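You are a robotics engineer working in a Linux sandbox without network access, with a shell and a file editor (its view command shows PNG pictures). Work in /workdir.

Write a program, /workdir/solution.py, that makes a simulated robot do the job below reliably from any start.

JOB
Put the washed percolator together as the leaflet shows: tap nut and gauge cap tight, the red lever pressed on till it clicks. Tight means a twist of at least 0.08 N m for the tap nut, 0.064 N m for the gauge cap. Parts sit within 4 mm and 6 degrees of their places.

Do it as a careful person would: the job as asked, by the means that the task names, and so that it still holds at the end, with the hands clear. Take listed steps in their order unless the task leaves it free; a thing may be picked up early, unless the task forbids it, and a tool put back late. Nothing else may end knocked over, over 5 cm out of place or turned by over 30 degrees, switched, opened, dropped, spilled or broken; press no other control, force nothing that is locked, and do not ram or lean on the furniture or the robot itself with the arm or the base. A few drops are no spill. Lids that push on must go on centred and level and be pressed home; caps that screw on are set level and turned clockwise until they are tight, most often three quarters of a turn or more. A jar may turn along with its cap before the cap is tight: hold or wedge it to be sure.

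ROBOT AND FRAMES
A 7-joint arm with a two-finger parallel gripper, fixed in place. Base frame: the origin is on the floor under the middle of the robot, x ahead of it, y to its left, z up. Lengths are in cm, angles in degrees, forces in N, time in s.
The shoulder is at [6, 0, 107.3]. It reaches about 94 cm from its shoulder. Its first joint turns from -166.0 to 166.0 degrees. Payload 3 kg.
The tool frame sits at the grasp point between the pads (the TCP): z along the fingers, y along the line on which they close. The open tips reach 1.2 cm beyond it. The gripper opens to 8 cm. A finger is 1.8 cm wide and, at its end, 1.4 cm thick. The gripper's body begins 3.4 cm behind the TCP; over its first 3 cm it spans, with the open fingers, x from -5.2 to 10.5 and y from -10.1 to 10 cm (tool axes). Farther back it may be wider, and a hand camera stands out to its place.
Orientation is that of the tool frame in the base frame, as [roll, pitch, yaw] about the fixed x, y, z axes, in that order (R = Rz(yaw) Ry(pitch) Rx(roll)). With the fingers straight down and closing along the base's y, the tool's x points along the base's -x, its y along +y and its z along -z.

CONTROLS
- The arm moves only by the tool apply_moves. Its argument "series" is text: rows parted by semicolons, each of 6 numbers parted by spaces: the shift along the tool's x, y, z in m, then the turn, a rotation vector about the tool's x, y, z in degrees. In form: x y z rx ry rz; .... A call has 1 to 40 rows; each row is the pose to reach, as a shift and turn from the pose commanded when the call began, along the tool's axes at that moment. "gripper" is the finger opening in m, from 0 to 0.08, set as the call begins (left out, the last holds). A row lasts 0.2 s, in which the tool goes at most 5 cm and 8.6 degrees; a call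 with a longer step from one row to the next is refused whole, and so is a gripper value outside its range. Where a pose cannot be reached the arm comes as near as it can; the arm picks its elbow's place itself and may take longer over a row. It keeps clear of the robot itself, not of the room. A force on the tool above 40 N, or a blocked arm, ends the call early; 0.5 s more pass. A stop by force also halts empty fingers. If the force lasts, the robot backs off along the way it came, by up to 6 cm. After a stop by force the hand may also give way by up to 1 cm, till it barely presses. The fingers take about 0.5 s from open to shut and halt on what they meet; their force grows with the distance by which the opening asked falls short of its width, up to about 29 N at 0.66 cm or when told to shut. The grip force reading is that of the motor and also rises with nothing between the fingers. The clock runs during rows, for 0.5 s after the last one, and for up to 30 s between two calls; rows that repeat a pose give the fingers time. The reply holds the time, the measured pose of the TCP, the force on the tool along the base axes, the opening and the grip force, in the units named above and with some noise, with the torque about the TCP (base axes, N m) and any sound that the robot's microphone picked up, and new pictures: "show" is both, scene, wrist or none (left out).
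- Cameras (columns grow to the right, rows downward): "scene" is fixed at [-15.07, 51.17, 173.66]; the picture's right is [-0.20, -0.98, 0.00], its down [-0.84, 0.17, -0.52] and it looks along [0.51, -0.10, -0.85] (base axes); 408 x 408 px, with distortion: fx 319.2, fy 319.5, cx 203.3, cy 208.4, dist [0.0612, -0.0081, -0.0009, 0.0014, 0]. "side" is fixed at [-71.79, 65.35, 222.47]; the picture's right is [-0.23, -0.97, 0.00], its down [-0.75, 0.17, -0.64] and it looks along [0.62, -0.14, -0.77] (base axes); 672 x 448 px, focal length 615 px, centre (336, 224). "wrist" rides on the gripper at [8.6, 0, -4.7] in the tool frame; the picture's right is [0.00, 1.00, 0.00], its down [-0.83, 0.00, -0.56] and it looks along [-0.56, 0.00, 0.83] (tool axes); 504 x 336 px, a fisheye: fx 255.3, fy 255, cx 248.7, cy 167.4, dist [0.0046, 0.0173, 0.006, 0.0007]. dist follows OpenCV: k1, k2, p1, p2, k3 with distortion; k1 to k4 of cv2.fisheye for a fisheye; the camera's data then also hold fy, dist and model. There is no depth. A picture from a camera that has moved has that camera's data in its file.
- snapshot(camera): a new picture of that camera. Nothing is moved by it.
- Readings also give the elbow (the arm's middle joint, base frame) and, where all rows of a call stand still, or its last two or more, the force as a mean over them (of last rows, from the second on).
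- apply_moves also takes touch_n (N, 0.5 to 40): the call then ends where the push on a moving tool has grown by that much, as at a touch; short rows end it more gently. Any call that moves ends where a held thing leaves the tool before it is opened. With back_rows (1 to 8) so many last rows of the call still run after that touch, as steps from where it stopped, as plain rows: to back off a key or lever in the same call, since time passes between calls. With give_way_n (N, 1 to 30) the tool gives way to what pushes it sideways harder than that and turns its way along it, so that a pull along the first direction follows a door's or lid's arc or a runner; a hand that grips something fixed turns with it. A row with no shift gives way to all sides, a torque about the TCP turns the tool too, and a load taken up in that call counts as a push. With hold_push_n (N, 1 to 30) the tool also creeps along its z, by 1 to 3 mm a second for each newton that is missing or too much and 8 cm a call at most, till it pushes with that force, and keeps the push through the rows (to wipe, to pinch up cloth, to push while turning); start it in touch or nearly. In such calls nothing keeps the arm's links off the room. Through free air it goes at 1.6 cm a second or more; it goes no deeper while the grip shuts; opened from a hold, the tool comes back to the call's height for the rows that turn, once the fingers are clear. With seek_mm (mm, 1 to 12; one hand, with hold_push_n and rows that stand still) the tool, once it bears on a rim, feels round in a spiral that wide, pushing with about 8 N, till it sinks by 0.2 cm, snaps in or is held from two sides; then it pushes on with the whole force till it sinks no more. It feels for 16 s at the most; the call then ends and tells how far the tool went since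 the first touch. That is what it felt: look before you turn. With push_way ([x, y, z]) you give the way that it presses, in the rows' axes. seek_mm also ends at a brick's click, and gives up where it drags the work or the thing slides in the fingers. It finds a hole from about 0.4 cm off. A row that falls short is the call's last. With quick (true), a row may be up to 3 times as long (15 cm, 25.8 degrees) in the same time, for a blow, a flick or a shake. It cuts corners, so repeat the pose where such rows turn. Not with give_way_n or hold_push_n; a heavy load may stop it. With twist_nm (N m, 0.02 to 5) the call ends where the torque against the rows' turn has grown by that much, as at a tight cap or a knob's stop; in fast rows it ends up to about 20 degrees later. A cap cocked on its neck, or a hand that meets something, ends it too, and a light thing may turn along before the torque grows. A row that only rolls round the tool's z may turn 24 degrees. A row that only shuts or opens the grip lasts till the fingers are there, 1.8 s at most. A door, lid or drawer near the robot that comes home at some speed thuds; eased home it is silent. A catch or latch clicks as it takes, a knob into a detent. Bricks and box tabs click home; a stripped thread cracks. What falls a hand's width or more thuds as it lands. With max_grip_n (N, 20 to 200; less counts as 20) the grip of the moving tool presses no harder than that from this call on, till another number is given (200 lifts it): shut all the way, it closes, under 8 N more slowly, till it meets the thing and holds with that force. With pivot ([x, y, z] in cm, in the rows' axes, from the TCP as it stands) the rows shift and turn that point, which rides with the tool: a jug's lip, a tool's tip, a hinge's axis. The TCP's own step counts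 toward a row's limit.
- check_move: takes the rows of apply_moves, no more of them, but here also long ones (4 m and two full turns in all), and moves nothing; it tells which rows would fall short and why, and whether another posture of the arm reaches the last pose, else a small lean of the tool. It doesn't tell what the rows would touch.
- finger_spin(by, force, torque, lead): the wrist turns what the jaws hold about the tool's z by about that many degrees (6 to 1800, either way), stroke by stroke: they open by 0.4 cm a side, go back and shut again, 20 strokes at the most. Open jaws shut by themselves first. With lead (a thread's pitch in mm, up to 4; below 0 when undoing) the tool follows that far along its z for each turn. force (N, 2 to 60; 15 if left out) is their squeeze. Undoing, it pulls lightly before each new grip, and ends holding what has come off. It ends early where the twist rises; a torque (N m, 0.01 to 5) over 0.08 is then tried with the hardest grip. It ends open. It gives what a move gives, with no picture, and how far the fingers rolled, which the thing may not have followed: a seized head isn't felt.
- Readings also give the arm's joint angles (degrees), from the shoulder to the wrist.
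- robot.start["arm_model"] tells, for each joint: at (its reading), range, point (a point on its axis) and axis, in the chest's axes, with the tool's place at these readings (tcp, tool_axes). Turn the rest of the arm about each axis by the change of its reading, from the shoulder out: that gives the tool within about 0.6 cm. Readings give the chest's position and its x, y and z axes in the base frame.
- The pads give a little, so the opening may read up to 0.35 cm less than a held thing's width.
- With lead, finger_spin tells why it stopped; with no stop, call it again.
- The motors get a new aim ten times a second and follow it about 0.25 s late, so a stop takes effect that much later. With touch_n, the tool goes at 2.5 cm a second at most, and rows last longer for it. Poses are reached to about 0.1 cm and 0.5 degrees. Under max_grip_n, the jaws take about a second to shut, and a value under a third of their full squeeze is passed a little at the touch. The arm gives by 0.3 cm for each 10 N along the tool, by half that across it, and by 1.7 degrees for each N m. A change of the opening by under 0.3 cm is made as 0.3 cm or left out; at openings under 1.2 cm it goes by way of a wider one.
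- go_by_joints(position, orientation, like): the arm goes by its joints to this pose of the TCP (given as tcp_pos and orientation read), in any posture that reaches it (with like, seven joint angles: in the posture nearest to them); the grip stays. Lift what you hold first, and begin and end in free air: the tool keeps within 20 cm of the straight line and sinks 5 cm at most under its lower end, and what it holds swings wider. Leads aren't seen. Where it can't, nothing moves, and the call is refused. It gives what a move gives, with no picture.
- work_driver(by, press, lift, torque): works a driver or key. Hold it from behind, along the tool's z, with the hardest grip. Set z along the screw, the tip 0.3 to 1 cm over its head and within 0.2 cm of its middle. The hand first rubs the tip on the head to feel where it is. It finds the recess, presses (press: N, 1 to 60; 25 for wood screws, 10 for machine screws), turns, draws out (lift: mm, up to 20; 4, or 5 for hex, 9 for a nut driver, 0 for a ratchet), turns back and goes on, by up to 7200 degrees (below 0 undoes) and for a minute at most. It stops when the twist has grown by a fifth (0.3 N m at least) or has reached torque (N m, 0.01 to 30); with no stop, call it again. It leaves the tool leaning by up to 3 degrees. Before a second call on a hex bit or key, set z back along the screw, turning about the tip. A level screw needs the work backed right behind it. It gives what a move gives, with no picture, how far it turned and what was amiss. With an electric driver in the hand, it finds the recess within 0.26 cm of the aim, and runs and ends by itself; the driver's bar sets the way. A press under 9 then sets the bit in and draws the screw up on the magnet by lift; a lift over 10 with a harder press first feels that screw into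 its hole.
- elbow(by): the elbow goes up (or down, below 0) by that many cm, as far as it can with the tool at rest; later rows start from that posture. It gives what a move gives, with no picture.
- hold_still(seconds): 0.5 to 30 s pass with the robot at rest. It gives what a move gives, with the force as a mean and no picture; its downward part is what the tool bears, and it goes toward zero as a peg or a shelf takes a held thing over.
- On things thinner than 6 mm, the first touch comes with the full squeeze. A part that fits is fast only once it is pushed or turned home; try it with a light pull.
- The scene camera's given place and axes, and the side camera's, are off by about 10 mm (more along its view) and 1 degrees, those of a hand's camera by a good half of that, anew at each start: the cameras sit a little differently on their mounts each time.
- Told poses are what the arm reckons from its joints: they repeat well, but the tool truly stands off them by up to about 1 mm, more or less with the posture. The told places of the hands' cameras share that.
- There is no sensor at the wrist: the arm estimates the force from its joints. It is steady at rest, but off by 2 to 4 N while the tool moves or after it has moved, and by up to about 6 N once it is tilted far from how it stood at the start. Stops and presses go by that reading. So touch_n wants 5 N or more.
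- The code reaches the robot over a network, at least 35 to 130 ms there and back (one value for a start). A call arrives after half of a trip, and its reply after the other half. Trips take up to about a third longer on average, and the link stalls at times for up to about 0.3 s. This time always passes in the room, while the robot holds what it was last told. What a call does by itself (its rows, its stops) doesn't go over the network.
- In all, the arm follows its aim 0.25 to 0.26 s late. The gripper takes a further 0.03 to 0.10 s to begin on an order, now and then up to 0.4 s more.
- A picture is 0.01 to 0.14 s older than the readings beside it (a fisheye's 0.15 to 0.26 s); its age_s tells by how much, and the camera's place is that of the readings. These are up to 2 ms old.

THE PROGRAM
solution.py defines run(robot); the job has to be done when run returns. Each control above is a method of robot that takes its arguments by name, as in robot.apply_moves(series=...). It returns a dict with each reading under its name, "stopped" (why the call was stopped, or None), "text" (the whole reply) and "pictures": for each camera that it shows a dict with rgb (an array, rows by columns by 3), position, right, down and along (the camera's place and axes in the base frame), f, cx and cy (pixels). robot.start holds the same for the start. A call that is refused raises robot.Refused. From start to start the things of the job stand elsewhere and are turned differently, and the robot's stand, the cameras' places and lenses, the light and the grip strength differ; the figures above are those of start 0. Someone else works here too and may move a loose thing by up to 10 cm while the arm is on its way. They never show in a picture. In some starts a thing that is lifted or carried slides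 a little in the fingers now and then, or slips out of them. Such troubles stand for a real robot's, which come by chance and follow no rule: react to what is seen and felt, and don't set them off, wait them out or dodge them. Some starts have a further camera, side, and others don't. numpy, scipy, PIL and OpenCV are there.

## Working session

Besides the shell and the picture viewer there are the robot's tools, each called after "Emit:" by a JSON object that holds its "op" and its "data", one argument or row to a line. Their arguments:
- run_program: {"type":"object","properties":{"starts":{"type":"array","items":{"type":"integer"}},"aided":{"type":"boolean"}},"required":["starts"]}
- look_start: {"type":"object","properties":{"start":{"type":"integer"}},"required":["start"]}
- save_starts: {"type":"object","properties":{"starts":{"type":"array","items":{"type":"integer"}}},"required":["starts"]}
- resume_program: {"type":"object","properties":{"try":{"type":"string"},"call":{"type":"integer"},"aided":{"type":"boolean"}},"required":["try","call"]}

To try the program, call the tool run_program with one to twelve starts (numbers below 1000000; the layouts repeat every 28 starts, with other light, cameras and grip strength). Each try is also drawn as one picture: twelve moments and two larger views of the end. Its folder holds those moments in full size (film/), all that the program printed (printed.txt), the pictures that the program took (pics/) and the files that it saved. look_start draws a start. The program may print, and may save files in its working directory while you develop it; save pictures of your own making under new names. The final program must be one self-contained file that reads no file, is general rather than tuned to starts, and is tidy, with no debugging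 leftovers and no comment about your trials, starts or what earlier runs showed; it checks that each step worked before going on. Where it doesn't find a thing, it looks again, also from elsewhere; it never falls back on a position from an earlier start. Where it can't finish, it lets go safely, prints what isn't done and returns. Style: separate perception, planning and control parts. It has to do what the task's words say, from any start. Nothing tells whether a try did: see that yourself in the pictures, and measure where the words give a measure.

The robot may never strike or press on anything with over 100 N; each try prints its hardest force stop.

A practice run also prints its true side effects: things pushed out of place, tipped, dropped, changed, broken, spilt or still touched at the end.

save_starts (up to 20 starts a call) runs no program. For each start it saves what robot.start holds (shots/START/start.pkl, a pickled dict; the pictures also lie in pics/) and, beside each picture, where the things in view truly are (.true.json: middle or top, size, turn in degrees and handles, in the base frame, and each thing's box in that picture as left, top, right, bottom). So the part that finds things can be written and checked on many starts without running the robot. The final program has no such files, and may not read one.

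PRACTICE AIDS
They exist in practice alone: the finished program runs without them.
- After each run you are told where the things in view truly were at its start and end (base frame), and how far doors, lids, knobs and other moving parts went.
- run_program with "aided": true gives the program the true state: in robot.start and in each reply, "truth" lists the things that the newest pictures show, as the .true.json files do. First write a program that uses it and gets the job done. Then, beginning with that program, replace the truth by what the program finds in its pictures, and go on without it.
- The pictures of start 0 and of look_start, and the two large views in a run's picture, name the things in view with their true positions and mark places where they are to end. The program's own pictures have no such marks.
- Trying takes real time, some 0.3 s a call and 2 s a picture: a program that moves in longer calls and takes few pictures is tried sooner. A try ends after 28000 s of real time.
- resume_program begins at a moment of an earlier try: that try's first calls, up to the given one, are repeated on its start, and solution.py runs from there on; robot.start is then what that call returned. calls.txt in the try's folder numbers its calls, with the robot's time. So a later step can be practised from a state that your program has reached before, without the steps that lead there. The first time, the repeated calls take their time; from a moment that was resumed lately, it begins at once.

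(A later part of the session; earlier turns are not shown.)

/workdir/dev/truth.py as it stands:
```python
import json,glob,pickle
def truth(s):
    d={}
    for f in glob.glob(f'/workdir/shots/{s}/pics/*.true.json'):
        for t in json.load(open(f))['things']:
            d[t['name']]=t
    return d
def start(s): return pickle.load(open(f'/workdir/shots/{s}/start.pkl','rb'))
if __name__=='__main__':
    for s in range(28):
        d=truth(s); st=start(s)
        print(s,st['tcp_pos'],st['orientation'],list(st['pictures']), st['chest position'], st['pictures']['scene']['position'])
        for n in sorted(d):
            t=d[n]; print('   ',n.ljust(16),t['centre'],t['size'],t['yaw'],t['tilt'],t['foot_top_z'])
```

View /workdir/view/scenes0.png

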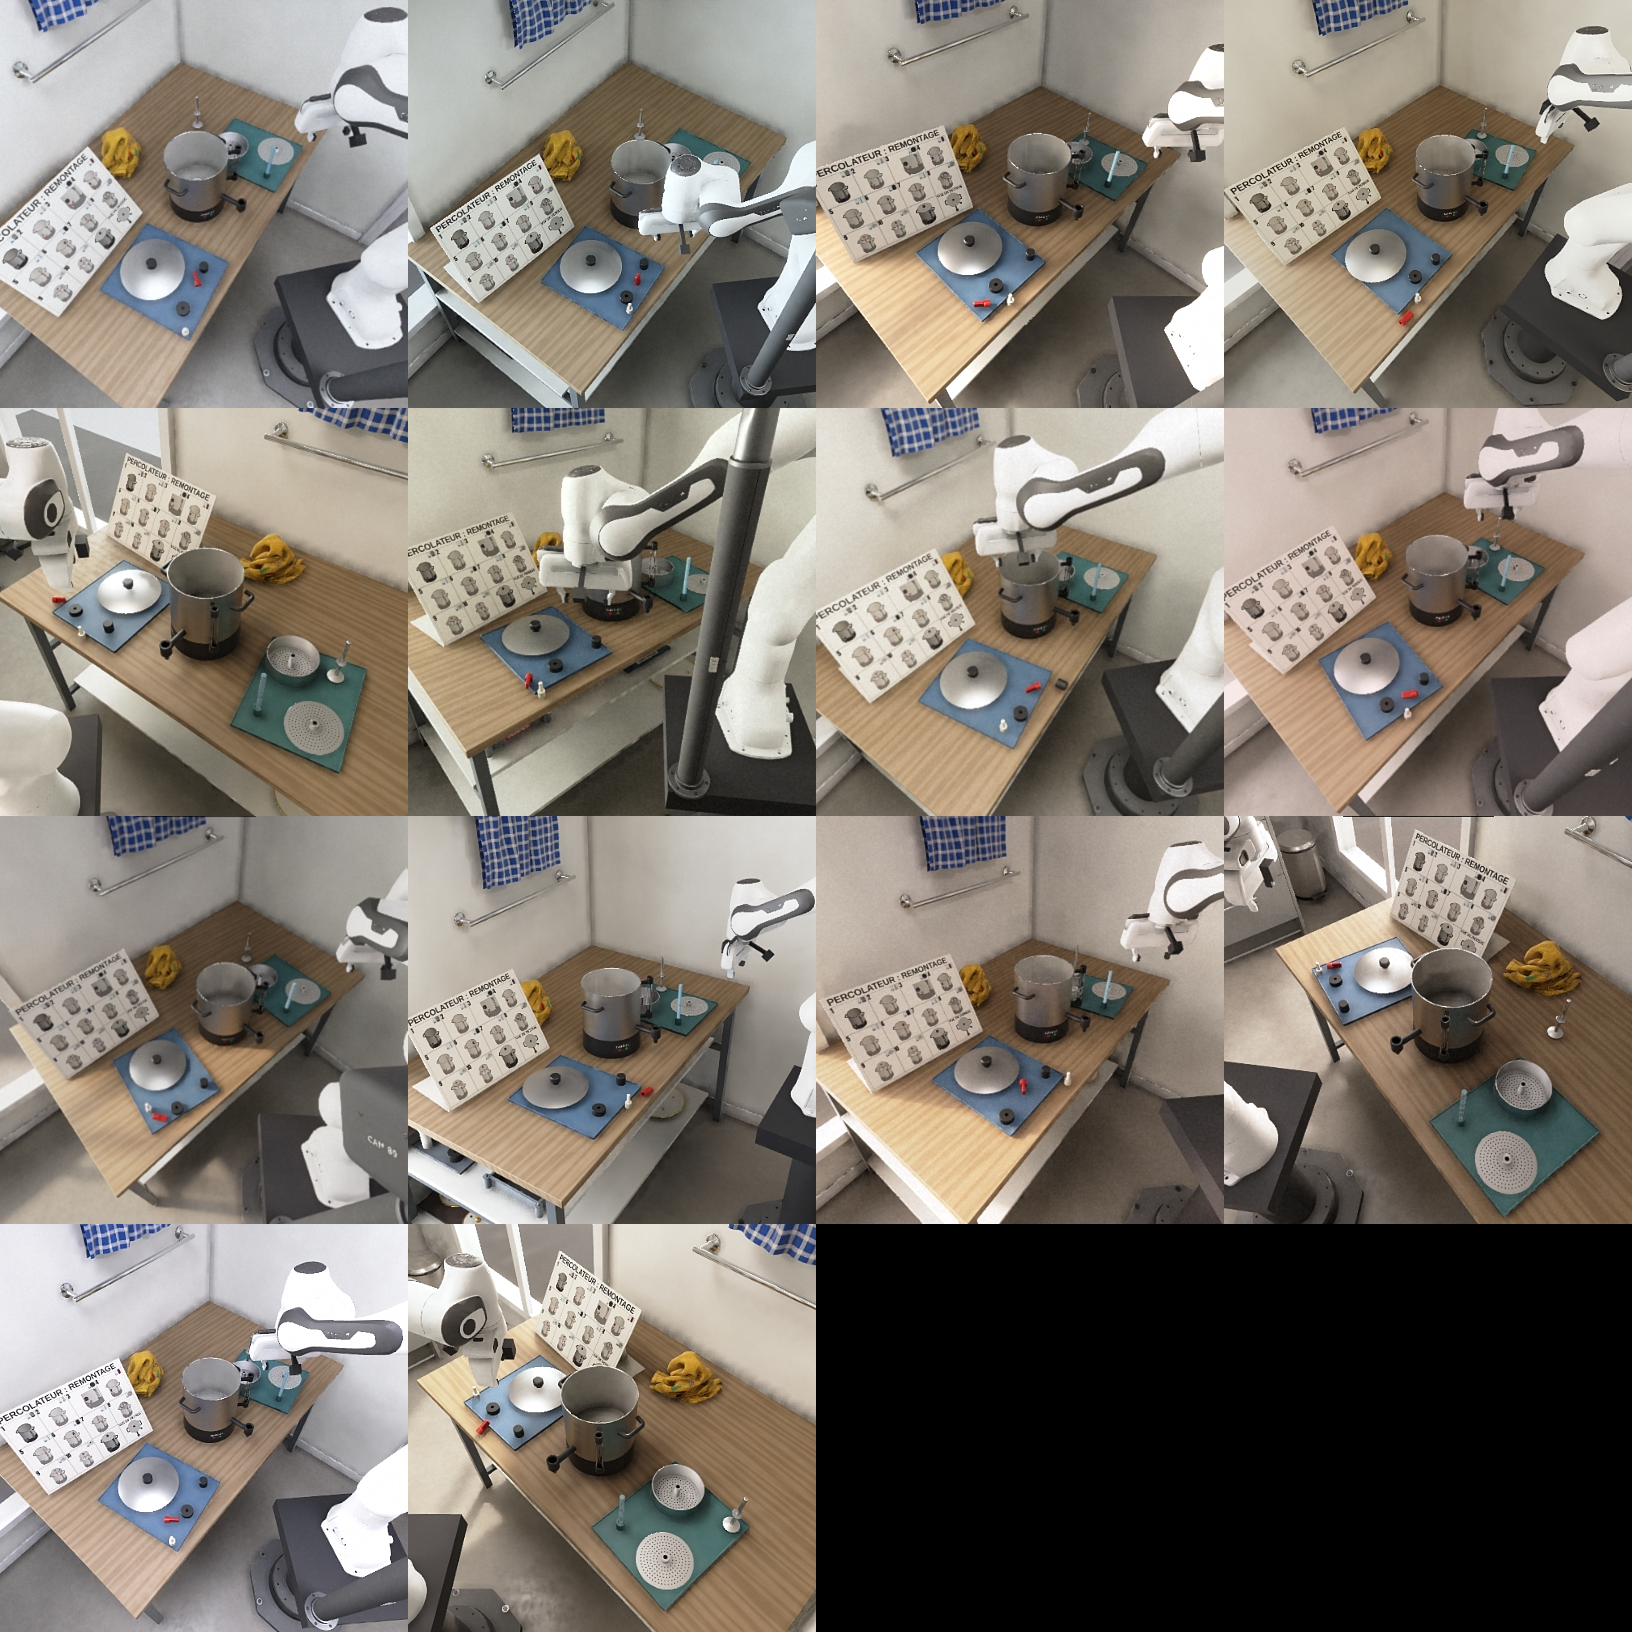

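View /workdir/view/scenes1.png

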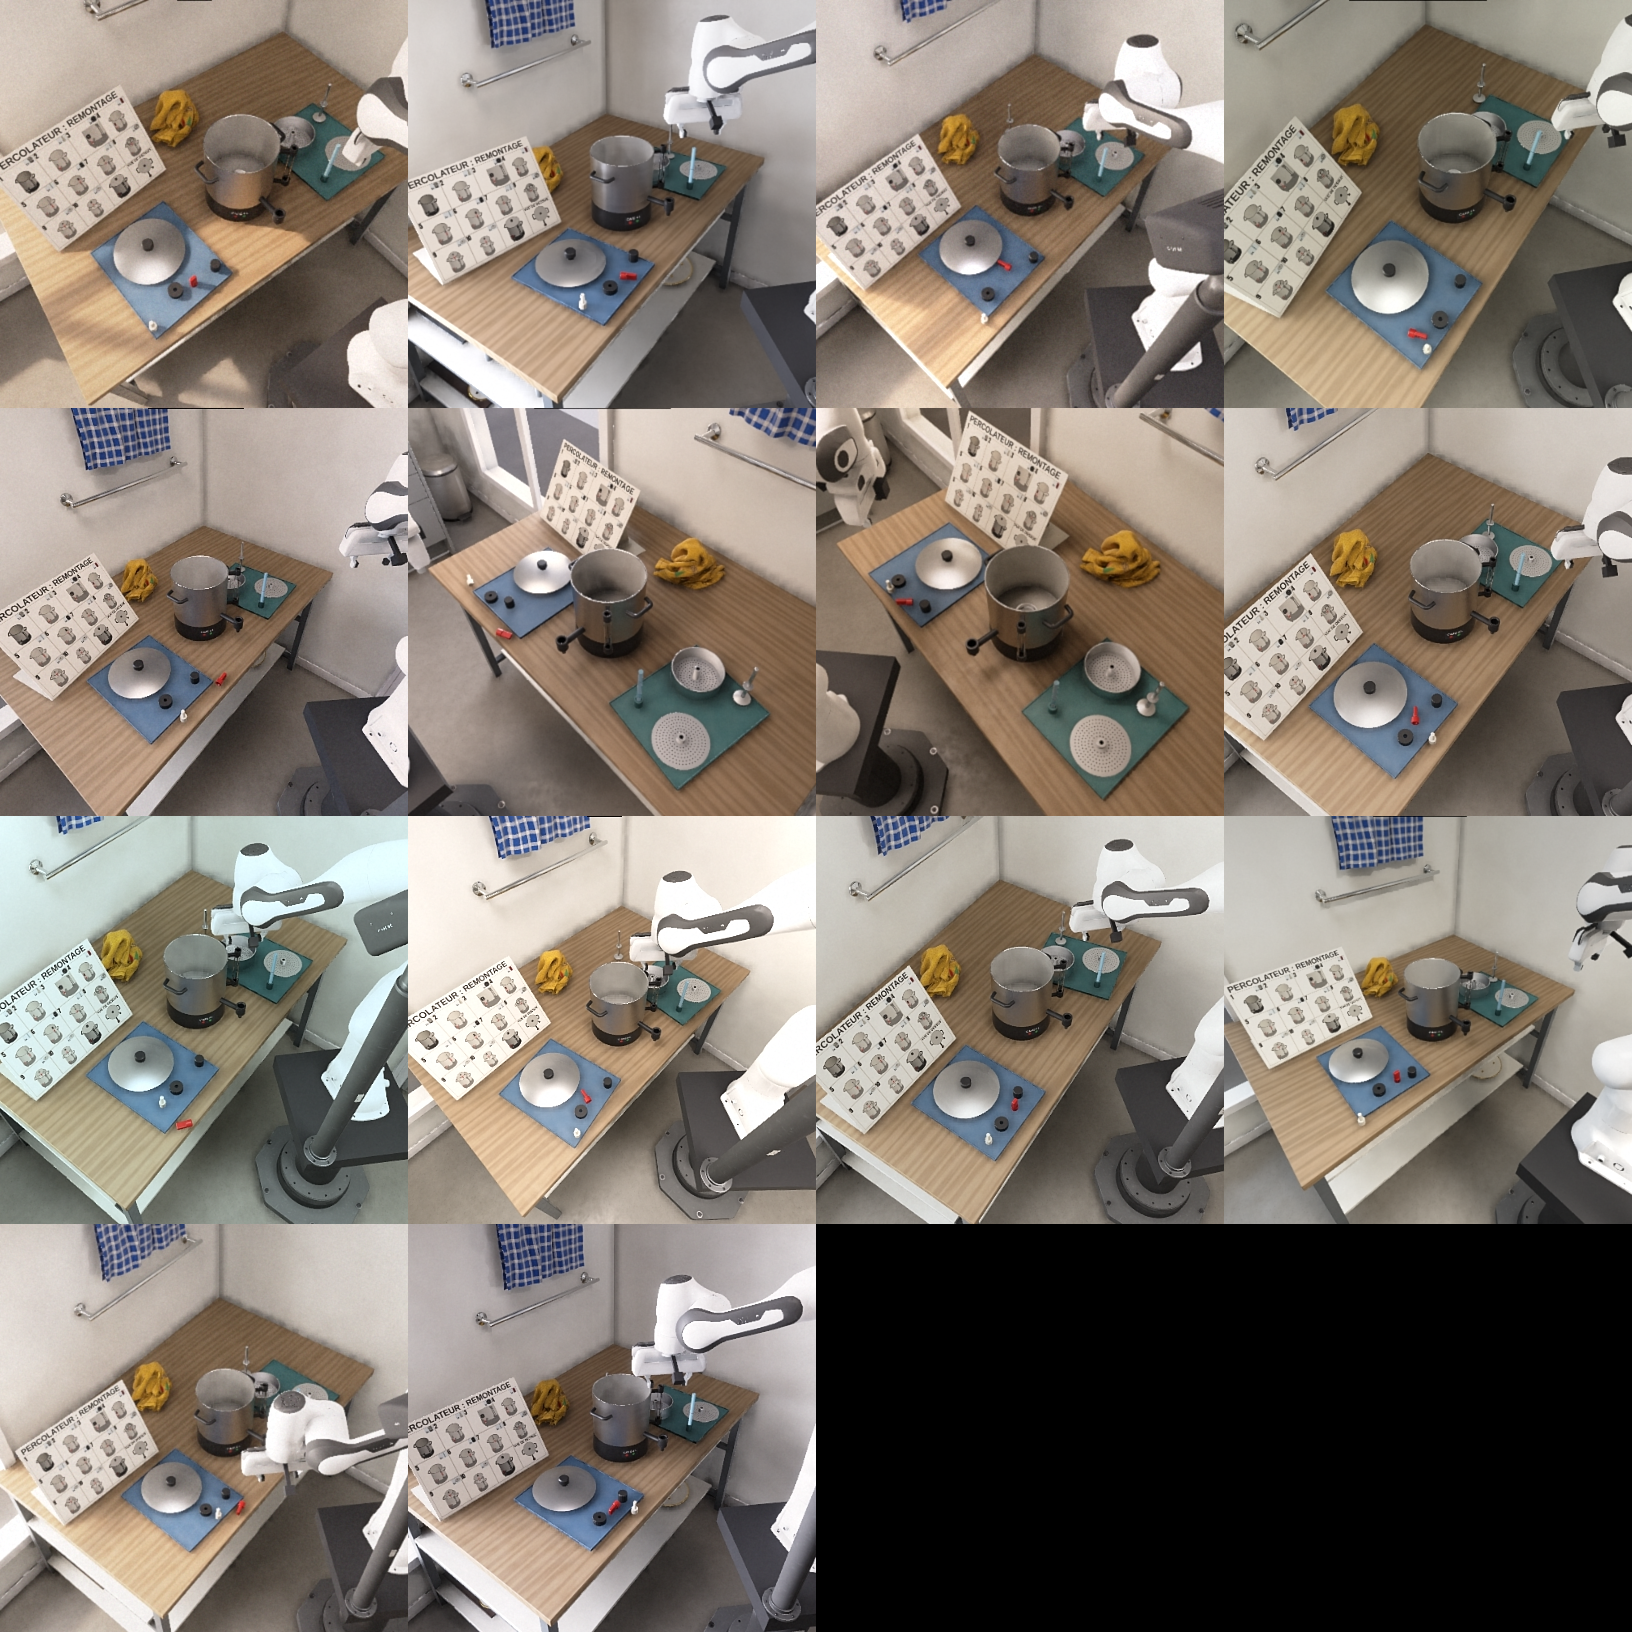

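```bash
cd /workdir; cat > dev/summ.py <<'E'
import sys; sys.path.insert(0,'dev')
from truth import *
import numpy as np
names=['tap plunger','tap nut','tap lever','sight tube','gauge cap','pump stem','filter basket','spreader plate','percolator lid']
for s in range(28):
    d=truth(s); st=start(s)
    p=d['percolator']
    o=f"{s:2d} {'S' if 'side' in st['pictures'] else '-'} P({p['centre'][0]:.0f},{p['centre'][1]:.0f},{p['yaw']:.0f}) "
    for n in names:
        if n not in d: o+=n[-4:]+'? '; continue
        t=d[n]; c=t['centre']
        o+=f"{n[-4:]}({c[0]:.0f},{c[1]:.0f}|r{np.hypot(c[0]-6,c[1]):.0f}"+(f"|T{t['tilt']}" if t['tilt']>1 else '')+") "
    print(o)
print(set(str(truth(s)[n]['size'])+n for s in range(28) for n in truth(s)))
E
python3 dev/summ.py
```

```text
 0 S P(48,37,-45) nger(6,53|r53)  nut(12,53|r53) ever(20,47|r49|T91) tube(55,13|r51)  cap(23,44|r47) stem(88,33|r89) sket(70,23|r68) late(67,5|r61)  lid(27,60|r64) 
 1 S P(48,37,-45) nger(10,50|r50)  nut(14,50|r51) ever(19,46|r48) tube(54,13|r50)  cap(25,43|r47) stem(86,34|r87) sket(69,24|r67) late(66,6|r60)  lid(27,60|r64) 
 2 S P(50,39,-44) nger(14,52|r52)  nut(19,56|r57) ever(13,60|r60|T91) tube(62,14|r58)  cap(29,45|r51) stem(88,20|r84) sket(76,26|r74) late(74,7|r68)  lid(33,65|r70) 
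 3 S P(52,2,-90) nger(37,38|r49)  nut(42,34|r49) ever(36,45|r54|T100) tube(45,-24|r46)  cap(41,25|r43) stem(68,-39|r73) sket(64,-24|r62) late(50,-37|r58)  lid(58,36|r63) 
 4 S P(44,41,-45) nger(11,48|r48)  nut(9,58|r58) ever(4,64|r64|T73) tube(56,15|r53)  cap(19,49|r51) stem(80,23|r77) sket(69,28|r69) late(69,9|r64)  lid(26,65|r68) 
 5 S P(47,36,-45) nger(5,54|r54)  nut(15,52|r53) ever(8,58|r58|T83) tube(55,14|r51)  cap(26,42|r47) stem(86,32|r87) sket(70,25|r68) late(67,6|r61)  lid(29,61|r65) 
 6 S P(41,37,-43) nger(3,56|r56)  nut(6,51|r51) ever(13,46|r46|T91) tube(48,14|r44)  cap(13,36|r37|T90) stem(68,38|r73) sket(63,25|r62) late(60,6|r54)  lid(20,63|r64) 
 7 S P(44,34,-45) nger(5,47|r47)  nut(8,53|r53) ever(11,47|r47|T100) tube(54,11|r49)  cap(16,42|r43) stem(79,10|r74) sket(68,22|r66) late(65,4|r59)  lid(22,60|r63) 
 8 S P(49,31,-44) nger(15,58|r59)  nut(16,49|r50) ever(12,54|r55|T100) tube(59,9|r54)  cap(25,41|r45) stem(90,24|r87) sket(74,19|r71) late(70,1|r64)  lid(32,58|r64) 
 9 S P(70,8,-90) nger(52,34|r57)  nut(58,41|r66) ever(50,25|r51|T100) tube(60,-14|r56)  cap(59,26|r59) stem(77,-34|r79) sket(77,-18|r74) late(62,-28|r63)  lid(75,39|r80) 
10 S P(52,48,-45) nger(25,48|r52)  nut(14,68|r68) ever(24,62|r64|T91) tube(62,24|r61)  cap(29,54|r59) stem(91,29|r90) sket(76,36|r79) late(75,18|r71)  lid(33,72|r77) 
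11 S P(47,36,-45) nger(6,57|r57)  nut(12,54|r55) ever(10,61|r61|T91) tube(56,12|r52)  cap(18,44|r45) stem(81,44|r87) sket(71,23|r69) late(68,4|r62)  lid(27,61|r65) 
12 S P(48,37,-45) nger(5,57|r57)  nut(14,52|r52) ever(12,57|r57|T91) tube(59,11|r54)  cap(24,46|r49) stem(82,20|r79) sket(72,24|r70) late(72,5|r66)  lid(25,64|r67) 
13 S P(50,41,-44) nger(12,63|r63)  nut(18,57|r59) ever(17,50|r51|T73) tube(59,18|r56)  cap(28,48|r53) stem(88,19|r84) sket(74,27|r74) late(70,9|r65)  lid(32,66|r71) 
14 S P(60,-2,-90) nger(44,41|r56)  nut(49,31|r53) ever(48,26|r49) tube(52,-27|r53)  cap(48,18|r46) stem(72,-44|r79) sket(70,-29|r70) late(55,-41|r64)  lid(63,30|r65) 
15 S P(55,45,-43) nger(17,66|r67)  nut(22,58|r60) ever(25,52|r55|T91) tube(68,20|r65)  cap(33,49|r56) stem(91,22|r88) sket(82,32|r82) late(80,13|r75)  lid(34,68|r73) 
16 S P(52,34,-45) nger(8,53|r53)  nut(15,52|r53) ever(25,47|r50|T91) tube(59,11|r54)  cap(27,37|r43) stem(86,42|r90) sket(73,21|r71) late(70,3|r64)  lid(33,58|r63) 
17 S P(44,40,-44) nger(3,59|r59)  nut(9,54|r54) ever(7,60|r60|T91) tube(52,18|r49)  cap(18,47|r49) stem(84,25|r82) sket(66,28|r67) late(63,10|r58)  lid(24,65|r67) 
18 S P(52,48,-45) nger(14,59|r60)  nut(20,65|r66) ever(26,46|r51|T91) tube(61,26|r60)  cap(27,55|r59) stem(88,29|r87) sket(75,37|r78) late(73,18|r69)  lid(32,73|r78) 
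19 S P(70,-8,-90) nger(55,41|r64|T90)  nut(56,29|r57) ever(50,14|r47|T100) tube(63,-31|r65)  cap(58,22|r57) stem(84,-49|r92) sket(80,-36|r82) late(63,-45|r73)  lid(75,26|r74) 
20 S P(48,30,-45) nger(10,43|r43)  nut(11,46|r46) ever(15,38|r39|T86) tube(60,10|r55)  cap(22,37|r40) stem(83,13|r78) sket(74,21|r71) late(72,3|r66)  lid(25,54|r58) 
21 S P(44,47,-45) nger(7,60|r60)  nut(8,67|r67) ever(14,64|r64|T91) tube(54,25|r55)  cap(17,57|r58) stem(79,29|r78) sket(69,35|r73) late(66,17|r62)  lid(23,75|r77) 
22 S P(38,41,-42) nger(3,59|r59)  nut(8,55|r55) ever(-4,54|r55|T100) tube(45,17|r43)  cap(16,46|r48) stem(74,36|r77) sket(62,26|r62) late(57,9|r51)  lid(18,65|r66) 
23 S P(35,39,-43) nger(-4,57|r58)  nut(3,56|r56) ever(8,55|r55|T91) tube(44,17|r42)  cap(12,47|r48) stem(79,40|r83) sket(60,26|r60) late(56,8|r50)  lid(15,67|r68) 
24 S P(41,44,-45) nger(0,67|r67)  nut(4,62|r63) ever(9,57|r57) tube(52,17|r49)  cap(13,56|r56) stem(79,24|r76) sket(65,30|r66) late(65,11|r60)  lid(19,71|r72) 
25 S P(69,2,-88) nger(53,47|r67)  nut(59,37|r65) ever(58,30|r61) tube(59,-22|r57)  cap(57,25|r57) stem(77,-39|r81) sket(78,-27|r77) late(63,-35|r67)  lid(74,36|r77) 
26 S P(48,44,-45) nger(16,54|r55)  nut(19,58|r60) ever(19,47|r49|T91) tube(55,21|r53)  cap(24,51|r54) stem(82,35|r83) sket(70,31|r71) late(66,13|r61)  lid(30,69|r73) 
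27 S P(48,44,-45) nger(18,48|r50)  nut(15,59|r60) ever(19,55|r56|T91) tube(56,20|r54)  cap(23,51|r54) stem(78,49|r88) sket(70,31|r71) late(67,12|r62)  lid(30,69|r73) 
{'[4.2, 4.2, 1.8]tap nut', '[20.6, 20.6, 5.3]percolator lid', '[1.2, 1.2, 16.6]sight tube', '[27.0, 32.0, 1.1]blue parts tray', '[14.4, 14.4, 2.0]spreader plate', '[14.0, 14.0, 5.0]filter basket', '[3.0, 3.0, 3.1]gauge cap', '[4.4, 4.4, 15.2]pump stem', '[27.0, 32.0, 3.8]teal parts tray', '[2.0, 2.0, 4.9]tap plunger', '[2.1, 2.1, 4.6]tap lever', '[28.0, 29.5, 24.6]percolator'}
```

```bash
cd /workdir; cat > dev/lib0.py <<'E'
import numpy as np, cv2, pickle
from scipy.spatial.transform import Rotation as Rot
np.set_printoptions(precision=2,suppress=True,linewidth=160)
def unit(v): v=np.asarray(v,float); return v/np.linalg.norm(v)
def pose_of(r): return np.array(r['tcp_pos'],float), Rot.from_euler('xyz',r['orientation'],degrees=True).as_matrix()
def down(yaw):
    # tool x points along yaw
    c,s=np.cos(np.radians(yaw)),np.sin(np.radians(yaw))
    return np.array([[c,s,0],[s,-c,0],[0,0,-1.]])
def rotv(v): return Rot.from_rotvec(np.asarray(v,float),degrees=True).as_matrix()
CAMP=np.array([8.6,0,-4.7]); CAMR=np.array([[0,1,0],[-.8277,0,-.5612],[-.5612,0,.8277]]).T
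def look_pose(target,dist,az,elev):
    """camera looks at target along azimuth az, elev degrees below the horizon; fingers under the camera in the picture"""
    a,e=np.radians(az),np.radians(elev)
    along=np.array([np.cos(a)*np.cos(e),np.sin(a)*np.cos(e),-np.sin(e)])
    right=np.array([-np.sin(a),np.cos(a),0])
    dn=np.cross(along,right)
    Rc=np.array([right,dn,along]).T
    R=Rc@CAMR.T
    pc=np.asarray(target,float)-dist*along
    return pc-R@CAMP,R
class Arm:
    def __init__(s,robot):
        s.r=robot; s.last=robot.start; s.p,s.R=pose_of(robot.start); s.log=[]
    def rows(s,poses):
        out=[]
        for p,R in poses:
            d=s.R.T@(p-s.p)/100; w=Rot.from_matrix(s.R.T@R).as_rotvec(degrees=True)
            out.append(' '.join(f'{x:.5f}' for x in (*d,*w)))
        return '; '.join(out)
    def path(s,p,R,step=4,turn=8,p0=None,R0=None):
        p0=s.p if p0 is None else p0; R0=s.R if R0 is None else R0
        w=Rot.from_matrix(R0.T@R).as_rotvec(degrees=True)
        n=int(max(1,np.ceil(np.linalg.norm(p-p0)/step),np.ceil(np.linalg.norm(w)/turn)))
        return [(p0+(p-p0)*k/n,R0@rotv(w*k/n)) for k in range(1,n+1)]
    def run(s,poses,**kw):
        while poses:
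            part,poses=poses[:40],poses[40:]
            r=s.r.apply_moves(series=s.rows(part),**kw); s.last=r
            s.p,s.R=part[-1]
            mp,mR=pose_of(r)
            if r['stopped'] or np.linalg.norm(mp-s.p)>1.0:
                print('   stop/short:',r['text'].replace('\n',' | ')[:900],' wanted',s.p)
                s.p,s.R=mp,mR
                break
        return r
    def go(s,p,R=None,step=4,turn=8,hold=1,**kw):
        R=s.R if R is None else R
        ps=s.path(np.asarray(p,float),R,step,turn)
        return s.run(ps+[ps[-1]]*hold,**kw)
    def snap(s,tag,cam='wrist'):
        r=s.r.snapshot(camera=cam)
        s.log.append((tag,{k:v for k,v in r.items()},s.last['tcp_pos'],s.last['orientation']))
        print('snap',len(s.log)-1,tag,s.last['tcp_pos'],s.last['orientation'],s.last['joint angles'])
        return r
    def save(s): pickle.dump(s.log,open('log.pkl','wb'))
def things(r): return {t['name']:t for t in r['truth']}
E
python3 - <<'E'
import sys; sys.path.insert(0,'/workdir/dev')
from truth import *
import numpy as np
st=start(0)
def ray(c,u,v):
    d=c['along']+c['right']*(u-c['cx'])/c['f']+c['down']*(v-c['cy'])/c['f']; return d/np.linalg.norm(d)
c=st['pictures']['side']
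for u,v in [(178,330),(264,228),(50,275),(275,440),(303,52),(480,130)]:
    d=ray(c,u,v); print(u,v,c['position']+d*(74-c['position'][2])/d[2])
a=st['pictures']['scene']
for (u,v),(u2,v2) in [((214,152),(92,147))]:
    d=ray(c,u,v);e=ray(a,u2,v2)
    t=np.linalg.lstsq(np.array([d,-e]).T,a['position']-c['position'],rcond=None)[0]; print(c['position']+d*t[0])
E
```

```text
178 330 [21.38356993 88.193564   74.        ]
264 228 [51.90880944 59.64498927 74.        ]
50 275 [ 48.46184721 123.5573335   74.        ]
275 440 [-14.68075852  67.2760915   74.        ]
303 52 [140.46642884  29.83017722  74.        ]
480 130 [ 79.45153784 -22.94481384  74.        ]
[ 51.8928059   69.92113469 108.75325713]
```

```bash
cd /workdir; cat dev/lib0.py > solution.py; cat >> solution.py <<'E'
def run(robot):
    A=Arm(robot)
    T=things(robot.start)
    print(robot.start.keys())
    print(robot.check_move(series='0 0 -0.05 0 0 0'))
    A.go(A.p+[0,0,8])
    c=np.array([39,80,91.])
    right=unit([30.5,-28.5,0])
    p,R=look_pose(c,36,47,25)
    print(p,R)
    print(robot.check_move(series=A.rows([(p,R)]))['text'])
    A.go(p,R); A.snap('leaf')
    for dx in (-13,0,13):
        for dz in (7,-7):
            p,R=look_pose(c+right*dx+np.array([.25,.27,1])*dz,21,47,22)
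            A.go(p,R); A.snap('leaf')
    A.snap('s','scene')
    A.save()
E
```

```text
(no output)
```

Emit:
{"op": "run_program", "data": {
  "starts": [0],
  "aided": true
}}

```text
start 0: the program ran to its end; ended at 16 s after 18 calls; force stops 0; side effects: none; picture: runs/004_start0/film.png
truly, at the start (base frame, cm): percolator middle [48.0, 37.4, 86.3], turned -45.0 degrees; tap plunger middle [5.5, 53.4, 77.2], turned -120.0 degrees; sight tube middle [55.0, 12.6, 83.1], turned -44.0 degrees; pump stem middle [88.4, 32.8, 81.6], turned 115.0 degrees; filter basket middle [69.5, 23.3, 77.3], turned -44.0 degrees; spreader plate middle [66.6, 4.9, 75.8], turned -44.0 degrees; percolator lid middle [26.9, 60.1, 77.4], turned -40.0 degrees; tap nut middle [12.2, 52.9, 75.7], turned -81.0 degrees; tap lever middle [20.3, 47.2, 75.8], turned 4.0 degrees; gauge cap middle [23.3, 44.1, 76.3], turned -27.0 degrees
truly, at the end (base frame, cm): percolator middle [48.0, 37.4, 86.3], turned -45.0 degrees; tap plunger middle [5.5, 53.4, 77.2], turned -120.0 degrees; sight tube middle [55.0, 12.6, 83.1], turned -44.0 degrees; pump stem middle [88.4, 32.8, 81.6], turned 115.0 degrees; filter basket middle [69.5, 23.3, 77.3], turned -44.0 degrees; spreader plate middle [66.6, 4.9, 75.8], turned -44.0 degrees; percolator lid middle [26.9, 60.1, 77.4], turned -40.0 degrees; tap nut middle [12.2, 52.9, 75.7], turned -81.0 degrees; tap lever middle [20.3, 47.2, 75.8], turned 4.0 degrees; gauge cap middle [23.3, 44.1, 76.3], turned -27.0 degrees; percolator leaflet middle [40.3, 82.4, 87.3], turned -42.0 degrees; blue parts tray middle [23.8, 56.5, 74.5], turned -40.0 degrees; yellow t-shirt middle [77.8, 66.1, 77.8], its own corners (two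 of the hem, then the upper outer ends) [[84.6, 71.3, 74.2], [79.5, 63.8, 74.1], [69.5, 71.9, 74.1], [87.2, 64.9, 74.2]], the middle of its top edge [67.3, 64.1, 74.1], 17% lying open
t_force', 'ft_torque', 'grip_width', 'gripper_force', 'joint angles', 'elbow', 'chest position', 'chest axes', 'truth', 'pictures', 'arm_model'])
{'stopped': None, 'text': 'every row is in reach', 'every row is in reach': '', 'truth': [{'name': 'percolator', 'centre': [48.0, 37.4, 86.3], 'size': [28.0, 29.5, 24.6], 'yaw': -45.0, 'tilt': 0, 'foot_top_z': [74.0, 98.6]}, {'name': 'tap plunger', 'centre': [5.5, 53.4, 77.2], 'size': [2.0, 2.0, 4.9], 'yaw': -120.0, 'tilt': 0, 'foot_top_z': [74.8, 79.7]}, {'name': 'sight tube', 'centre': [55.0, 12.6, 83.1], 'size': [1.2, 1.2, 16.6], 'yaw': -44.0, 'tilt': 0, 'foot_top_z': [74.8, 91.4]}, {'name': 'pump stem', 'centre': [88.4, 32.8, 81.6], 'size': [4.4, 4.4, 15.2], 'yaw': 115.0, 'tilt': 0, 'foot_top_z': [74.0, 89.2]}, {'name': 'filter basket', 'centre': [69.5, 23.3, 77.3], 'size': [14.0, 14.0, 5.0], 'yaw': -44.0, 'tilt': 0, 'foot_top_z': [74.8, 79.8]}, {'name': 'spreader plate', 'centre': [66.6, 4.9, 75.8], 'size': [14.4, 14.4, 2.0], 'yaw': -44.0, 'tilt': 0, 'foot_top_z': [74.8, 76.8]}, {'name': 'percolator lid', 'centre': [26.9, 60.1, 77.4], 'size': [20.6, 20.6, 5.3], 'yaw': -40.0, 'tilt': 0, 'foot_top_z': [74.8, 80.1]}, {'name': 'tap nut', 'centre': [12.2, 52.9, 75.7], 'size': [4.2, 4.2, 1.8], 'yaw': -81.0, 'tilt': 0, 'foot_top_z': [74.8, 76.6]}, {'name': 'tap lever', 'centre': [20.3, 47.2, 75.8], 'size': [2.1, 2.1, 4.6], 'yaw': 4.0, 'tilt': 91, 'foot_top_z': [74.7, 76.9]}, {'name': 'gauge cap', 'centre': [23.3, 44.1, 76.3], 'size': [3.0, 3.0, 3.1], 'yaw': -27.0, 'tilt': 0, 'foot_top_z': [74.8, 77.9]}], 'pictures': {}}
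[ 23.43  63.3  106.59] [[-0.59 -0.73  0.35]
 [-0.63  0.68  0.38]
 [-0.51  0.   -0.86]]
every row is in reach
snap 0 leaf [23.47, 63.31, 106.65] [-179.9, 31.0, -133.1] [28.9, 13.3, 49.4, 115.5, -44.9, 35.5, 60.9]
snap 1 leaf [24.72, 83.72, 106.8] [179.8, 33.7, -133.1] [61.3, 53.9, 37.2, 53.7, -56.7, 57.5, 54.0]
snap 2 leaf [21.16, 79.91, 92.76] [179.9, 33.9, -133.1] [59.7, 50.9, 30.3, 76.8, -65.2, 41.7, 72.6]
snap 3 leaf [34.22, 74.79, 106.77] [179.9, 33.8, -133.1] [42.2, 38.7, 38.8, 81.2, -53.3, 44.3, 53.2]
snap 4 leaf [30.67, 70.97, 92.76] [179.9, 33.9, -133.1] [44.4, 40.1, 31.1, 96.2, -68.7, 30.6, 72.8]
snap 5 leaf [43.67, 65.86, 106.8] [179.9, 33.7, -133.1] [26.0, 30.7, 40.9, 95.0, -47.8, 34.5, 44.1]
snap 6 leaf [40.15, 62.07, 92.82] [179.9, 33.9, -133.1] [32.1, 33.2, 28.9, 107.3, -68.2, 19.6, 66.5]
snap 7 s [40.15, 62.07, 92.82] [179.9, 33.9, -133.1] [32.1, 33.2, 28.9, 107.3, -68.2, 19.6, 66.5]
```

```bash
cd /workdir; ls -R runs/004_start0 | head -60; cat runs/004_start0/calls.txt | cut -c1-200| head -20; cat > dev/mont.py <<'E'
import sys,glob
from PIL import Image, ImageDraw
def mont(files,out,cols=2,scale=1.5,crop=None):
    ims=[Image.open(f).convert('RGB') if isinstance(f,str) else Image.fromarray(f) for f in files]
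    if crop: ims=[i.crop(crop) for i in ims]
    ims=[i.resize((int(i.width*scale),int(i.height*scale)),Image.LANCZOS) for i in ims]
    w=max(i.width for i in ims);h=max(i.height for i in ims)
    W=Image.new('RGB',(w*cols,h*((len(ims)+cols-1)//cols)))
    for k,i in enumerate(ims):
        ImageDraw.Draw(i).text((3,3),files[k].split('/')[-1] if isinstance(files[k],str) else str(k),fill=(255,255,0))
        W.paste(i,(w*(k%cols),h*(k//cols)))
    W.save(out)
if __name__=='__main__':
    mont(sys.argv[4:],sys.argv[1],int(sys.argv[2]),float(sys.argv[3]))
E
python3 dev/mont.py view/a.png 2 1.7 $(ls runs/004_start0/pics/*wrist.png | tail -7)
```

```text
runs/004_start0:
calls.txt
film
film.png
log.pkl
pics
printed.txt
solution.py

runs/004_start0/film:
00_0s.png
01_0s.png
02_5s.png
03_5s.png
04_11s.png
05_11s.png
06_16s.png
07_16s.png
08_16s.png
09_16s.png
10_16s.png
11_16s.png

runs/004_start0/pics:
000_scene.json
000_scene.png
000_side.json
000_side.png
000_wrist.json
000_wrist.png
006_wrist.json
006_wrist.png
008_wrist.json
008_wrist.png
010_wrist.json
010_wrist.png
013_wrist.json
013_wrist.png
015_wrist.json
015_wrist.png
017_wrist.json
017_wrist.png
020_wrist.json
020_wrist.png
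021_scene.json
021_scene.png
1 0.1 s check_move
2 1.3 s apply_moves
3 1.3 s check_move
4 5.1 s apply_moves
5 5.2 s snapshot
6 7.4 s apply_moves
7 7.4 s snapshot
8 9.0 s apply_moves
9 9.1 s snapshot
10 10.8 s apply_moves
11 10.9 s snapshot
12 12.5 s apply_moves
13 12.6 s snapshot
14 14.3 s apply_moves
15 14.4 s snapshot
16 16.0 s apply_moves
17 16.1 s snapshot
18 16.1 s snapshot
```

View /workdir/view/a.png

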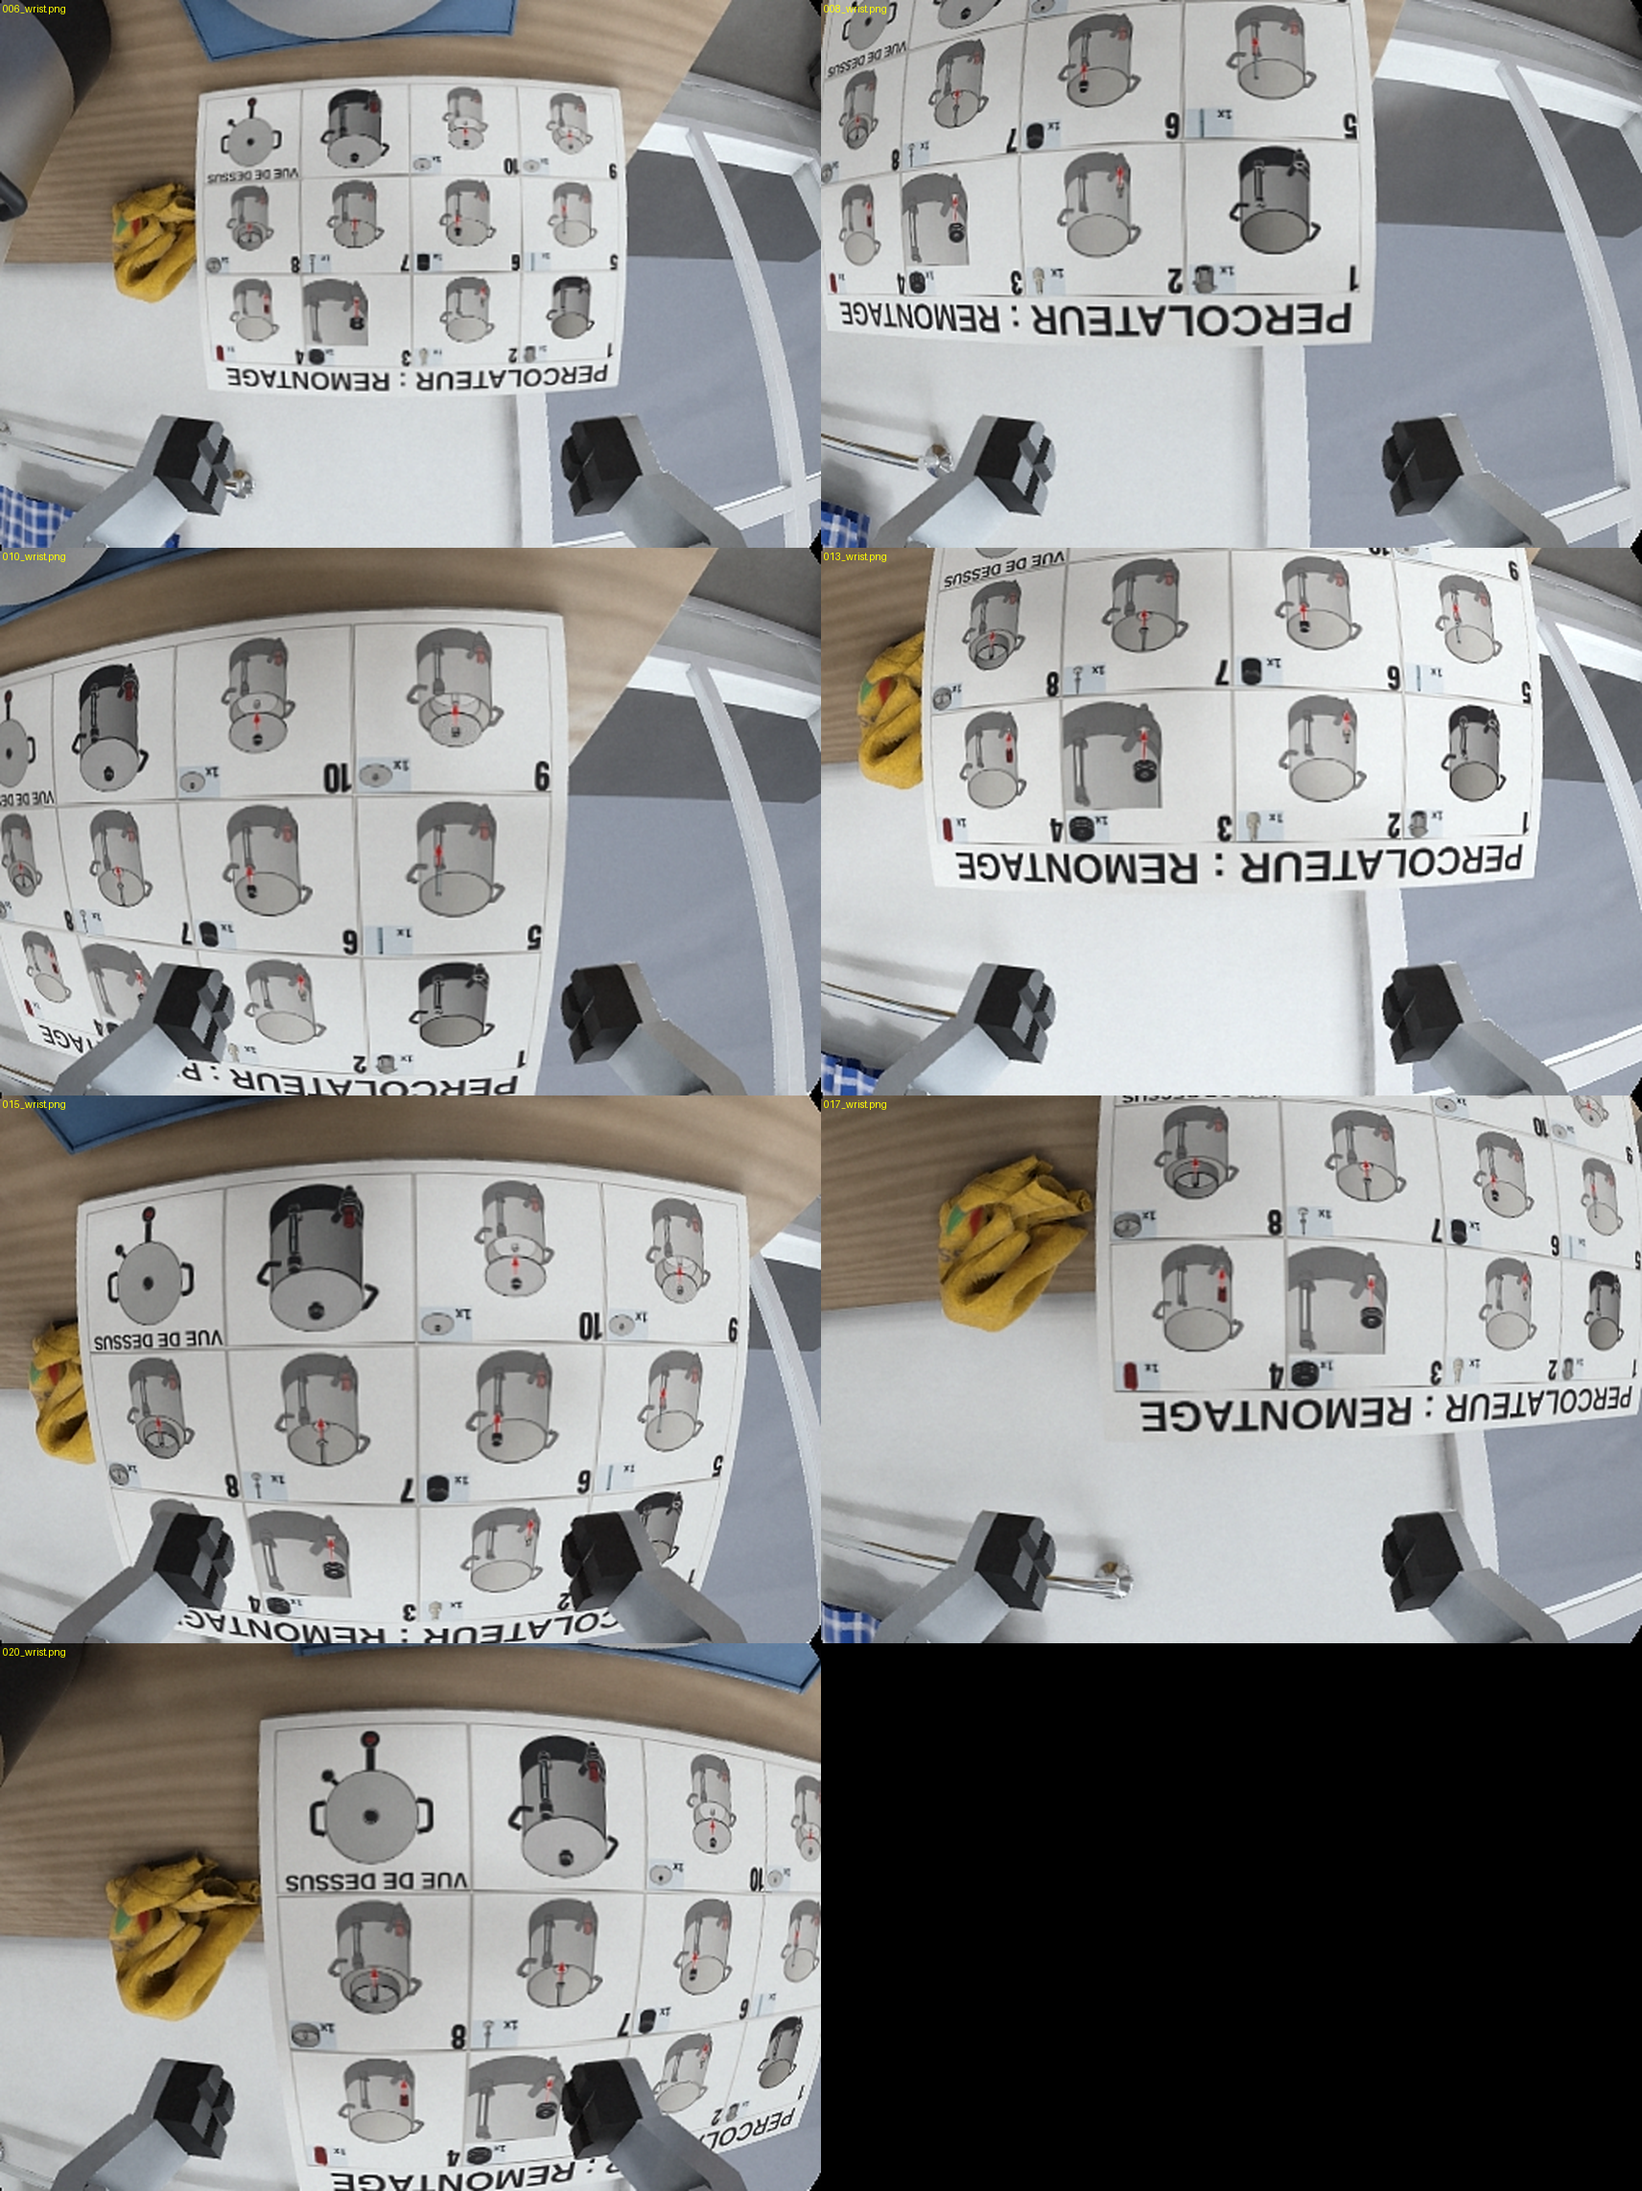

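```bash
cd /workdir; python3 -c "
from PIL import Image
import sys; sys.path.insert(0,'dev')
from mont import mont
import numpy as np
a=[np.array(Image.open(f'runs/004_start0/pics/{k}_wrist.png').crop(c).rotate(180)) for k,c in [('013',(70,0,440,200)),('015',(45,40,460,250))]]
mont(a,'view/a.png',1,3.5)"
cat dev/lib0.py > solution.py; cat >> solution.py <<'E'
def run(robot):
    A=Arm(robot)
    T=things(robot.start)
    A.go(A.p+[0,0,0])
    def view(tag,c,dist,az,el):
        p,R=look_pose(c,dist,az,el)
        t=robot.check_move(series=A.rows([(p,R)]))['text']
        if 'every row' not in t: print(tag,t)
        A.go(p,R); A.snap(tag)
    def up(z=108): A.go([A.p[0],A.p[1],z])
    az=45
    f=np.array([np.cos(np.radians(az)),np.sin(np.radians(az)),0]); l=np.array([-f[1],f[0],0])
    c=np.array(T['percolator']['centre'])
    view('pot',c+[0,0,10],30,az,60)
    view('pot',c+[0,0,8]+2*f,25,az,85)
    view('pot',c-5*f+[0,0,5],30,az,70)
    view('pot',c-12*f+[0,0,0],30,az,45)
    view('pot',c-12*f+[0,0,0],22,az,45)
    view('pot',c-12*f+[0,0,0],24,az,25)
    up()
    for n in ['gauge cap','tap lever','tap nut','tap plunger']:
        c=np.array(T[n]['centre'])
        A.go([c[0],c[1],100],down(180+70))
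        view(n,c,14,70,56)
        view(n,c,15,70,30)
        up(100)
    view('lid',T['percolator lid']['centre'],22,70,45)
    up(115)
    for n in ['sight tube','spreader plate','filter basket','pump stem']:
        c=np.array(T[n]['centre'])
        A.go([c[0]-10,c[1],115],down(180))
        view(n,c+[0,0,{'sight tube':3,'pump stem':2}.get(n,0)],{'sight tube':22,'pump stem':22}.get(n,18),0,56)
        up(115)
    A.save()
E
```

```text
(no output)
```

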